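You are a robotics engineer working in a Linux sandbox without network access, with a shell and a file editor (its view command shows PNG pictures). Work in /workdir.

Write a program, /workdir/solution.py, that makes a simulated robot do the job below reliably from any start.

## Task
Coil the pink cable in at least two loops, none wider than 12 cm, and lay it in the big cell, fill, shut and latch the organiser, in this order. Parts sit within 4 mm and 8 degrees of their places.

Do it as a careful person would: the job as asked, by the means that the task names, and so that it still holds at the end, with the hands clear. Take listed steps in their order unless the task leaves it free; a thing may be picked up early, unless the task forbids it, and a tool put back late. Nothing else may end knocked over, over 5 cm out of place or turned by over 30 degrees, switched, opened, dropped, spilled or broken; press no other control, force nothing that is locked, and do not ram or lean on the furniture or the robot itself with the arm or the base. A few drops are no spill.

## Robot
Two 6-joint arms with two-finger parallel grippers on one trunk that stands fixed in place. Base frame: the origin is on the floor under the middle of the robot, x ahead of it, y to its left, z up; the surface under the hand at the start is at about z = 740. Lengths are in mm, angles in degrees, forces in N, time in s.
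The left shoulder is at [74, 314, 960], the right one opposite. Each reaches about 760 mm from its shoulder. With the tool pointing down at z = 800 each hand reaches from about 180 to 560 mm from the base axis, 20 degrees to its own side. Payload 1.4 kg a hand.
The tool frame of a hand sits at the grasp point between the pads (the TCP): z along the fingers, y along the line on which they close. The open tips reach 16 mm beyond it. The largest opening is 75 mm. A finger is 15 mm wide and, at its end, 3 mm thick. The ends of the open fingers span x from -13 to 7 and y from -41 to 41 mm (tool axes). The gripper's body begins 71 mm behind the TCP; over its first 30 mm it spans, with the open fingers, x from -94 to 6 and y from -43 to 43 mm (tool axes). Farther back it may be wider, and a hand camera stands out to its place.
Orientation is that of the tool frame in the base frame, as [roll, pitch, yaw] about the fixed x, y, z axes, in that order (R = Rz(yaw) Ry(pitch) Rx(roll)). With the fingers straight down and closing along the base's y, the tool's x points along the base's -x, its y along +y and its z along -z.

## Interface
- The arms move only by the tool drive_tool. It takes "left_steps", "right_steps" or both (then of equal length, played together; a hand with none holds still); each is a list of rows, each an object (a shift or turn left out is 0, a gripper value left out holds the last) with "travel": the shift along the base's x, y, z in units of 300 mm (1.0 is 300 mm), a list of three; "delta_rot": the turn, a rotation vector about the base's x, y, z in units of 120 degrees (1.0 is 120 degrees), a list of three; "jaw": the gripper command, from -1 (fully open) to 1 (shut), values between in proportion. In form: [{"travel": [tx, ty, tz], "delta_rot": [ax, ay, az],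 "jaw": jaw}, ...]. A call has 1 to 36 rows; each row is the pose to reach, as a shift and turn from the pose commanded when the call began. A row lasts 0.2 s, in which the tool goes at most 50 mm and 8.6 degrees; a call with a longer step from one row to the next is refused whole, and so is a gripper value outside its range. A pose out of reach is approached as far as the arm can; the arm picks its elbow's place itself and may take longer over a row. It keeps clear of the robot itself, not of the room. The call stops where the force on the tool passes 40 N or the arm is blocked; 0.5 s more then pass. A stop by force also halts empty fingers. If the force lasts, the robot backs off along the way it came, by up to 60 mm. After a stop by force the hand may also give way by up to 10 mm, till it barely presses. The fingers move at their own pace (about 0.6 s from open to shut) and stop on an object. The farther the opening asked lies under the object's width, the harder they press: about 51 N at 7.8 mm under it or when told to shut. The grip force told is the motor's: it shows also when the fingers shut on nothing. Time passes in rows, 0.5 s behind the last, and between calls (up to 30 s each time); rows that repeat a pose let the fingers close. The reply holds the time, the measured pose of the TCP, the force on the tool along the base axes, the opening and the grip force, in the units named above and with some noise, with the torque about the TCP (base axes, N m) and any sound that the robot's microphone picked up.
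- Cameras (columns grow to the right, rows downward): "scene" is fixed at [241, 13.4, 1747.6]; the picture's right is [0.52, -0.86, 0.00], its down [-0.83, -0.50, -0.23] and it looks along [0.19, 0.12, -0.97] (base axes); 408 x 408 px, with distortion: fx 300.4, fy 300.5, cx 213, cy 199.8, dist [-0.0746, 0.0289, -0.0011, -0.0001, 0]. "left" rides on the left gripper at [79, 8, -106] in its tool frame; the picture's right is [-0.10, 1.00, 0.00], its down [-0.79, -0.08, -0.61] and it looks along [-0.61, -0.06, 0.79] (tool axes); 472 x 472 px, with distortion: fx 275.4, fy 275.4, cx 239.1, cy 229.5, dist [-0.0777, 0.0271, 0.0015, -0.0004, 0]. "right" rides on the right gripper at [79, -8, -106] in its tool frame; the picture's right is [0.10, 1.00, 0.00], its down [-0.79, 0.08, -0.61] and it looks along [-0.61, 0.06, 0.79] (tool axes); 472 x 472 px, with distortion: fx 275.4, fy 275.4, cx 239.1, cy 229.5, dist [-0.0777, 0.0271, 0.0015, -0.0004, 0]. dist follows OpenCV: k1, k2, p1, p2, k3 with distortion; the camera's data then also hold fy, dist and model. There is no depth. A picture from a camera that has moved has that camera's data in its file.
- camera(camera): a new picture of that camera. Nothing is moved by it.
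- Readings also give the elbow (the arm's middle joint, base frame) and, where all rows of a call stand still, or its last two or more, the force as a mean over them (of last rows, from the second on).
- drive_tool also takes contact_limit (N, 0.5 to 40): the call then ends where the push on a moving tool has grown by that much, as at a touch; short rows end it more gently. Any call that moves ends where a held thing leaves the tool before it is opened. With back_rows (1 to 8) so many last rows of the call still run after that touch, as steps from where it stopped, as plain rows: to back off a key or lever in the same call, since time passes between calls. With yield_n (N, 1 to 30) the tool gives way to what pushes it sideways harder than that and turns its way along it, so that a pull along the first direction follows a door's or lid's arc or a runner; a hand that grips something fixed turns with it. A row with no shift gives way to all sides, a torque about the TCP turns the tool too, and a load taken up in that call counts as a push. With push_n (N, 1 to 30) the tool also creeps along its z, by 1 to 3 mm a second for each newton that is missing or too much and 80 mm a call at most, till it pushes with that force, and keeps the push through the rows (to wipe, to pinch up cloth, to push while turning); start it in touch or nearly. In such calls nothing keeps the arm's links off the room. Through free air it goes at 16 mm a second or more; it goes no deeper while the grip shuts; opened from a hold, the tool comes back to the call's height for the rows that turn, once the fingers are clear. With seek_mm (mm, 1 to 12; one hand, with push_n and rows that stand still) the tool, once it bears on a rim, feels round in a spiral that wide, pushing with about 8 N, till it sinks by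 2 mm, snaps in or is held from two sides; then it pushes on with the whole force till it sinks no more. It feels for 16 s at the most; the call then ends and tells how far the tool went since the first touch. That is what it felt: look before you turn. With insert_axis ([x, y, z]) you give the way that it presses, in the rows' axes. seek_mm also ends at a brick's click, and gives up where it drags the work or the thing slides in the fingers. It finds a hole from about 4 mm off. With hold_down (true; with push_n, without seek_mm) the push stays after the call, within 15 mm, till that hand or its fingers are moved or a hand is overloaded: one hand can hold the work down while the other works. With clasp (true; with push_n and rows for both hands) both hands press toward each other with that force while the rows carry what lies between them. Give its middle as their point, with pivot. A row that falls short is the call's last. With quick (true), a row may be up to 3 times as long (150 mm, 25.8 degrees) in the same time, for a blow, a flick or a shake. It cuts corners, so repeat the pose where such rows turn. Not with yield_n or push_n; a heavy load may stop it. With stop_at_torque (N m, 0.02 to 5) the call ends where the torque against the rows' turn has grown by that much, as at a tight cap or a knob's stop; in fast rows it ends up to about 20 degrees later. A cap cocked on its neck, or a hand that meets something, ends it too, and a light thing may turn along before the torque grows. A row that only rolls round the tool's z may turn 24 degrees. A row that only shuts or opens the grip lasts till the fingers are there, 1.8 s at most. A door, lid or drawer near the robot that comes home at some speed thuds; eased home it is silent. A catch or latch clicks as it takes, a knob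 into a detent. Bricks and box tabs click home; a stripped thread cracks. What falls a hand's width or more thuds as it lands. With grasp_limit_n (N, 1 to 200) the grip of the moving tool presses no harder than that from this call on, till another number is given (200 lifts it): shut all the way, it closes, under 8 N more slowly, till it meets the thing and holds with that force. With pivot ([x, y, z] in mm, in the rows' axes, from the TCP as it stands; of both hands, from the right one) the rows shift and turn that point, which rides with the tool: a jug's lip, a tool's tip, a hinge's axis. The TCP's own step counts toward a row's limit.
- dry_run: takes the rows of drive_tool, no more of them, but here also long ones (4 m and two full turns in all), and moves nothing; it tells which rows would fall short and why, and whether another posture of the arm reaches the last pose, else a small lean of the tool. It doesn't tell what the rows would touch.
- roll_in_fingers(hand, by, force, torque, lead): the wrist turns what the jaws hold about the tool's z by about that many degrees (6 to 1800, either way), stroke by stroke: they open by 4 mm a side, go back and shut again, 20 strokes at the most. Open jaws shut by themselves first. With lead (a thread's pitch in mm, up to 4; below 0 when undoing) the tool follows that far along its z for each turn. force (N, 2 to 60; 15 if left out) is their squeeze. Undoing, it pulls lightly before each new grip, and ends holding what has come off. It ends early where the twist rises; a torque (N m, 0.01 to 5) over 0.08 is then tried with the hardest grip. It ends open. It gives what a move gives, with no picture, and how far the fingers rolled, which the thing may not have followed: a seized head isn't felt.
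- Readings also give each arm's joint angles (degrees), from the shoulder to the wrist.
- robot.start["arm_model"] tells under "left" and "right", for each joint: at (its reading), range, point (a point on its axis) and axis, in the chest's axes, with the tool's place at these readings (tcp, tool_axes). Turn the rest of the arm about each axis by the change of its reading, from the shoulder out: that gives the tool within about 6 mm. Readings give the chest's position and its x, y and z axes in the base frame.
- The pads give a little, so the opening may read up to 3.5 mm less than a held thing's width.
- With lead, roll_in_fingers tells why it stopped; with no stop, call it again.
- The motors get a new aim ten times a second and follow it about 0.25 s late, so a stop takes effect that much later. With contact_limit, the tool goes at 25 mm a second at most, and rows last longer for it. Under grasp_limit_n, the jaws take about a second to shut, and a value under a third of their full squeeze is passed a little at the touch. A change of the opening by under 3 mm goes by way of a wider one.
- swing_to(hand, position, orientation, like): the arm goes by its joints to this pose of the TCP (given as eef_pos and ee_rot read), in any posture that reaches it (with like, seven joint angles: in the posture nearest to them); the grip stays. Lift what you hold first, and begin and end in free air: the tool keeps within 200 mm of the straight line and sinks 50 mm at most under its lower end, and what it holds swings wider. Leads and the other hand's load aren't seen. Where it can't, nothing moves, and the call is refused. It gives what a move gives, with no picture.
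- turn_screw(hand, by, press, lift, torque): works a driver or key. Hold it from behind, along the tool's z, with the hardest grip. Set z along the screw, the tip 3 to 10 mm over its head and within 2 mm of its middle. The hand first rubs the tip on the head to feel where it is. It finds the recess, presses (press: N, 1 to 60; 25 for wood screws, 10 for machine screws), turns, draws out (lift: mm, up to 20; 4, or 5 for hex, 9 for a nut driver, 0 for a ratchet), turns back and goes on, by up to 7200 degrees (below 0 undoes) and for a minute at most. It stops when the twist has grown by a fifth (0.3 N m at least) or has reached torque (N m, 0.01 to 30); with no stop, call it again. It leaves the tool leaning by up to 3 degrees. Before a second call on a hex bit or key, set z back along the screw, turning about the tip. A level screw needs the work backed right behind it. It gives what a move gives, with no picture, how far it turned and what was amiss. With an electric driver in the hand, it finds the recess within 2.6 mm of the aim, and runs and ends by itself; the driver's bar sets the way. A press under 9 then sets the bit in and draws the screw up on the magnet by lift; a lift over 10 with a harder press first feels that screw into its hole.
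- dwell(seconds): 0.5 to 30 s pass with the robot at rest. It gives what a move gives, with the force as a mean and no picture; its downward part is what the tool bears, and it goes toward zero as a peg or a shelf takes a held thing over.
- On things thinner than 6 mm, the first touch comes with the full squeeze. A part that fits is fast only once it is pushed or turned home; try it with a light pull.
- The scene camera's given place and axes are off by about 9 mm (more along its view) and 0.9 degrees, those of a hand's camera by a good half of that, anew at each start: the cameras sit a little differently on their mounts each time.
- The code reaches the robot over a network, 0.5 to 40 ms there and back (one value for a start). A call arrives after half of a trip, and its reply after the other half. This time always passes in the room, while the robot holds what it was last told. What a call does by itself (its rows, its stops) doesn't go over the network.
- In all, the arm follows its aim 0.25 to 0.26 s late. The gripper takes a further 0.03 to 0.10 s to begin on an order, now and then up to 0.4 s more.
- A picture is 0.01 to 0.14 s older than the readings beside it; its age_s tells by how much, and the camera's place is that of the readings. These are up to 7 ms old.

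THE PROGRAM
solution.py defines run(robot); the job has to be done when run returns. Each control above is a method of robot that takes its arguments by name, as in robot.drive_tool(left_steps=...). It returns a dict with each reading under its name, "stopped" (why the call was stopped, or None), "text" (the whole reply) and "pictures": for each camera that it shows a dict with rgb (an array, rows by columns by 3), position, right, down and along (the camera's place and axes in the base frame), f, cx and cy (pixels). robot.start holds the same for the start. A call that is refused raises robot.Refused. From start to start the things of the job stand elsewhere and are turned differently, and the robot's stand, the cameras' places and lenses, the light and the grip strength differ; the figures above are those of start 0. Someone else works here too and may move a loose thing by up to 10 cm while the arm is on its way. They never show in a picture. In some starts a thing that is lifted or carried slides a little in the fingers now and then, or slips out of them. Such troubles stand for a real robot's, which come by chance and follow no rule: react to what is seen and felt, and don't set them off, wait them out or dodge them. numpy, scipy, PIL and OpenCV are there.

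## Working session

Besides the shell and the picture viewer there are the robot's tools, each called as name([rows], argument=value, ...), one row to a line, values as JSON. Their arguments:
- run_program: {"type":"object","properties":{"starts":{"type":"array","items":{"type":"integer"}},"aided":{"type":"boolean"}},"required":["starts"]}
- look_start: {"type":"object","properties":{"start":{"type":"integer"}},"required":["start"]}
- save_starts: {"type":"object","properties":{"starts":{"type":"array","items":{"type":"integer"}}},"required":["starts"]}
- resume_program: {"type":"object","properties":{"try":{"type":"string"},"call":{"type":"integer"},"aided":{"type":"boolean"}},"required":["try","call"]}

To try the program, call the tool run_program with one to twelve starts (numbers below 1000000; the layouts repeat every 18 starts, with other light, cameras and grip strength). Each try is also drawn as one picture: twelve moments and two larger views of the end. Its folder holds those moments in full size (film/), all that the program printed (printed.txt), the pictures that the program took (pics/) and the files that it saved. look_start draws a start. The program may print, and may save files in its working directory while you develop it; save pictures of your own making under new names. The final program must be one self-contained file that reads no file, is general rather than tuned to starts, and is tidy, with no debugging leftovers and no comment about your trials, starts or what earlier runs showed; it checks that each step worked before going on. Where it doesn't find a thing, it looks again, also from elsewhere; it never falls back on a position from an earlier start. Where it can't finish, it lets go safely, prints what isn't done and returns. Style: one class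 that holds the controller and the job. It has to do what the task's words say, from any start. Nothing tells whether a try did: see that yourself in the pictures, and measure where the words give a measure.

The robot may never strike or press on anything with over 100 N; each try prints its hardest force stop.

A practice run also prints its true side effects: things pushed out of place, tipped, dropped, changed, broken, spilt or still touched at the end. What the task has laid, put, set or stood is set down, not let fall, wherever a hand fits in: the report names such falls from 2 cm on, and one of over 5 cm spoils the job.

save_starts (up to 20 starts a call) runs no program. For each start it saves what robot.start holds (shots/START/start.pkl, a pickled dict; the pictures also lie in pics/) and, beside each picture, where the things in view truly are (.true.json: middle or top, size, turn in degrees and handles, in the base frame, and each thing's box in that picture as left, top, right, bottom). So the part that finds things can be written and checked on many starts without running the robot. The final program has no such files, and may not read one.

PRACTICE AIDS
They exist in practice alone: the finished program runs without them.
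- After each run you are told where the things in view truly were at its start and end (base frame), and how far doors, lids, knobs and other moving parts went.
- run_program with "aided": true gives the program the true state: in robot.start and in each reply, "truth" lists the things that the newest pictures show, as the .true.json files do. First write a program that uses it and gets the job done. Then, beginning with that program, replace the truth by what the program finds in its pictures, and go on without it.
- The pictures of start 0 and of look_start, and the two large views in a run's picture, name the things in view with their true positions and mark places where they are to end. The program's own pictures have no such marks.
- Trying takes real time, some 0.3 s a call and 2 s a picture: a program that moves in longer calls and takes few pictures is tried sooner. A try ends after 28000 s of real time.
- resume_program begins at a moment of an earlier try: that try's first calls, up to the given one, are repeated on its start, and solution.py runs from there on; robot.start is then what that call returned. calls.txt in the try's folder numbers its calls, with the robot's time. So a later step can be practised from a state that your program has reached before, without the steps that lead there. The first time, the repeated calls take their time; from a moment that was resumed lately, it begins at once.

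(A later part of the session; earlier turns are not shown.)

View /workdir/v/a.png

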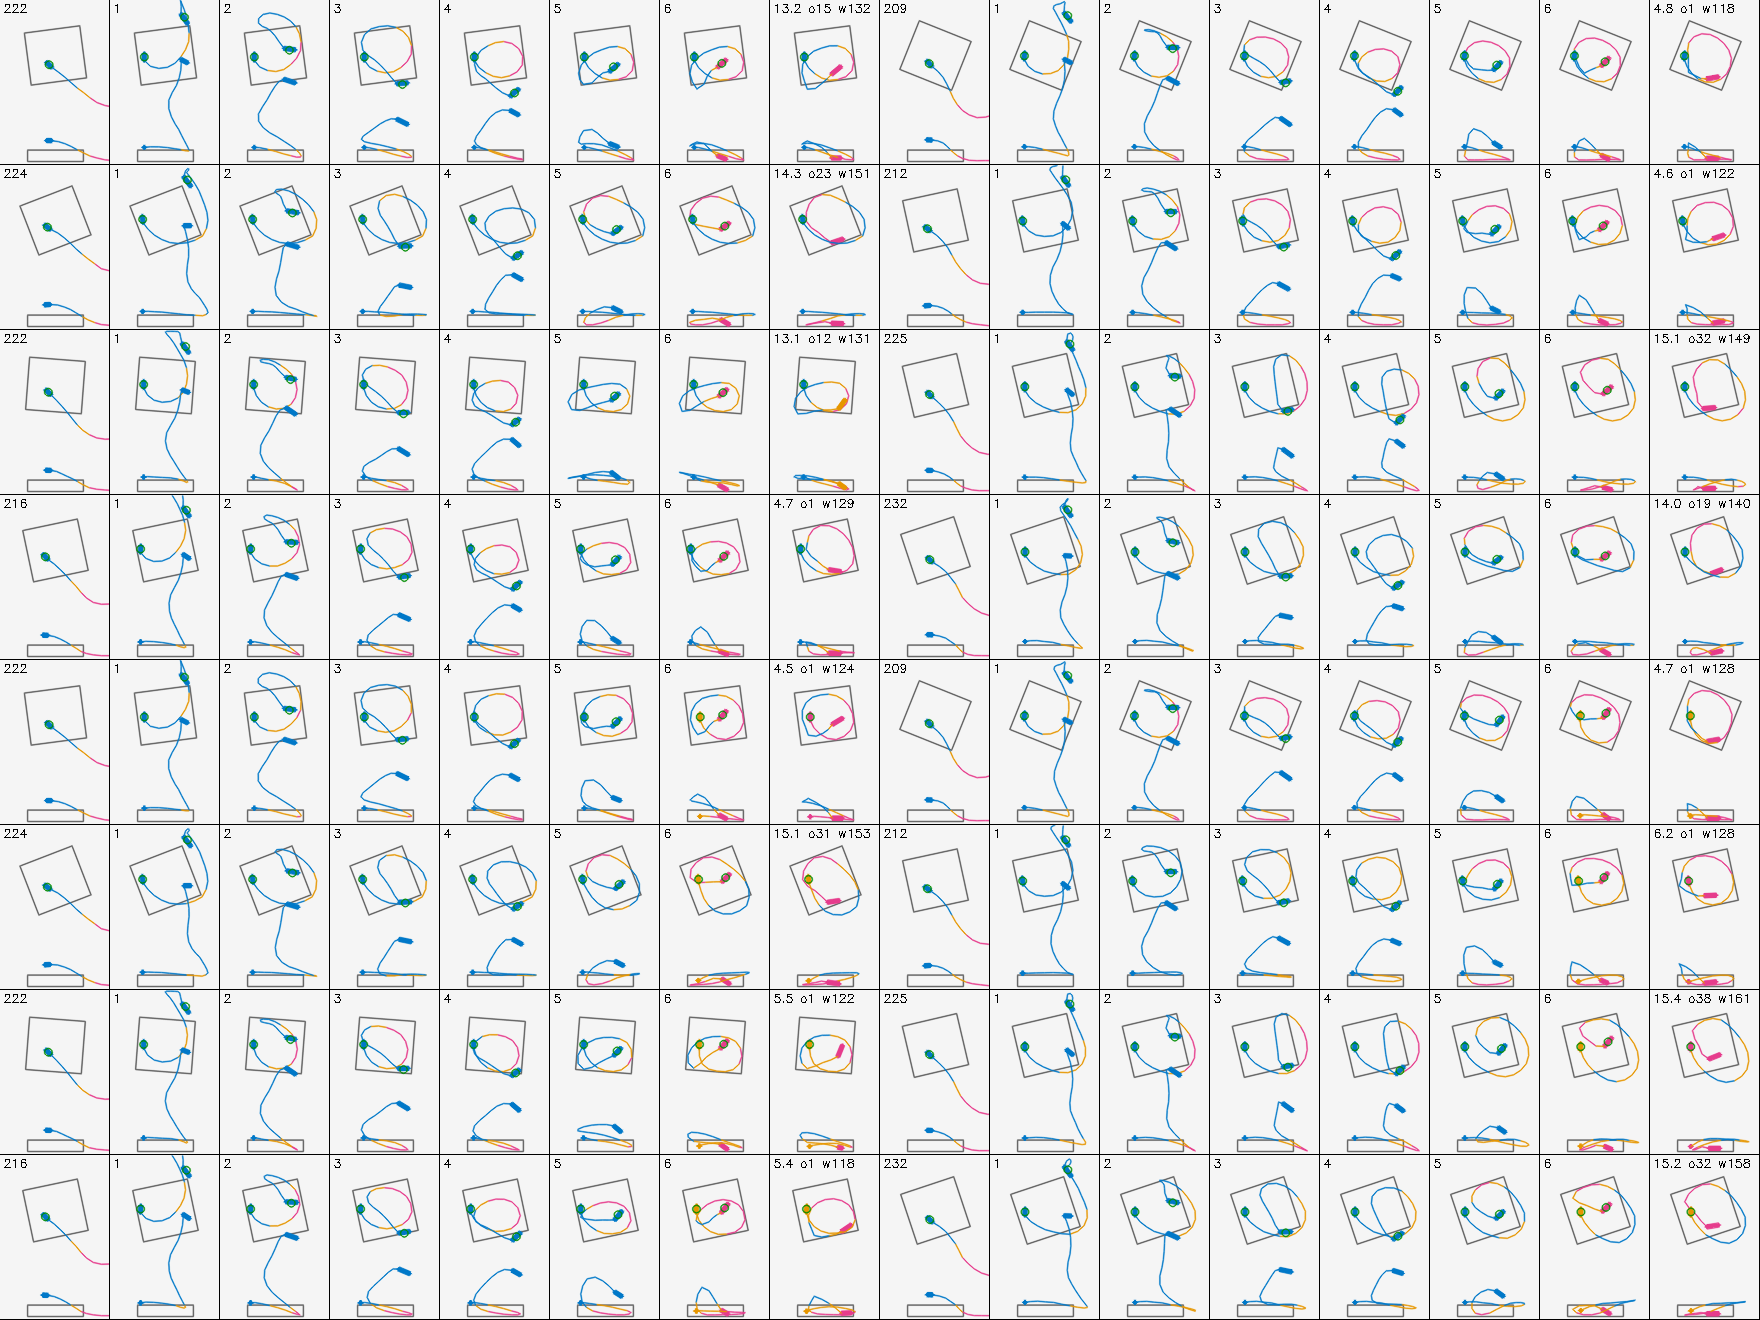

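```bash
cd /workdir && (OMP_NUM_THREADS=1 nice python dev/opt3.py 50 qB X0 > v/qB.txt 2>&1 &) ; wc -l dev/job.py
```

```text
943 dev/job.py
```

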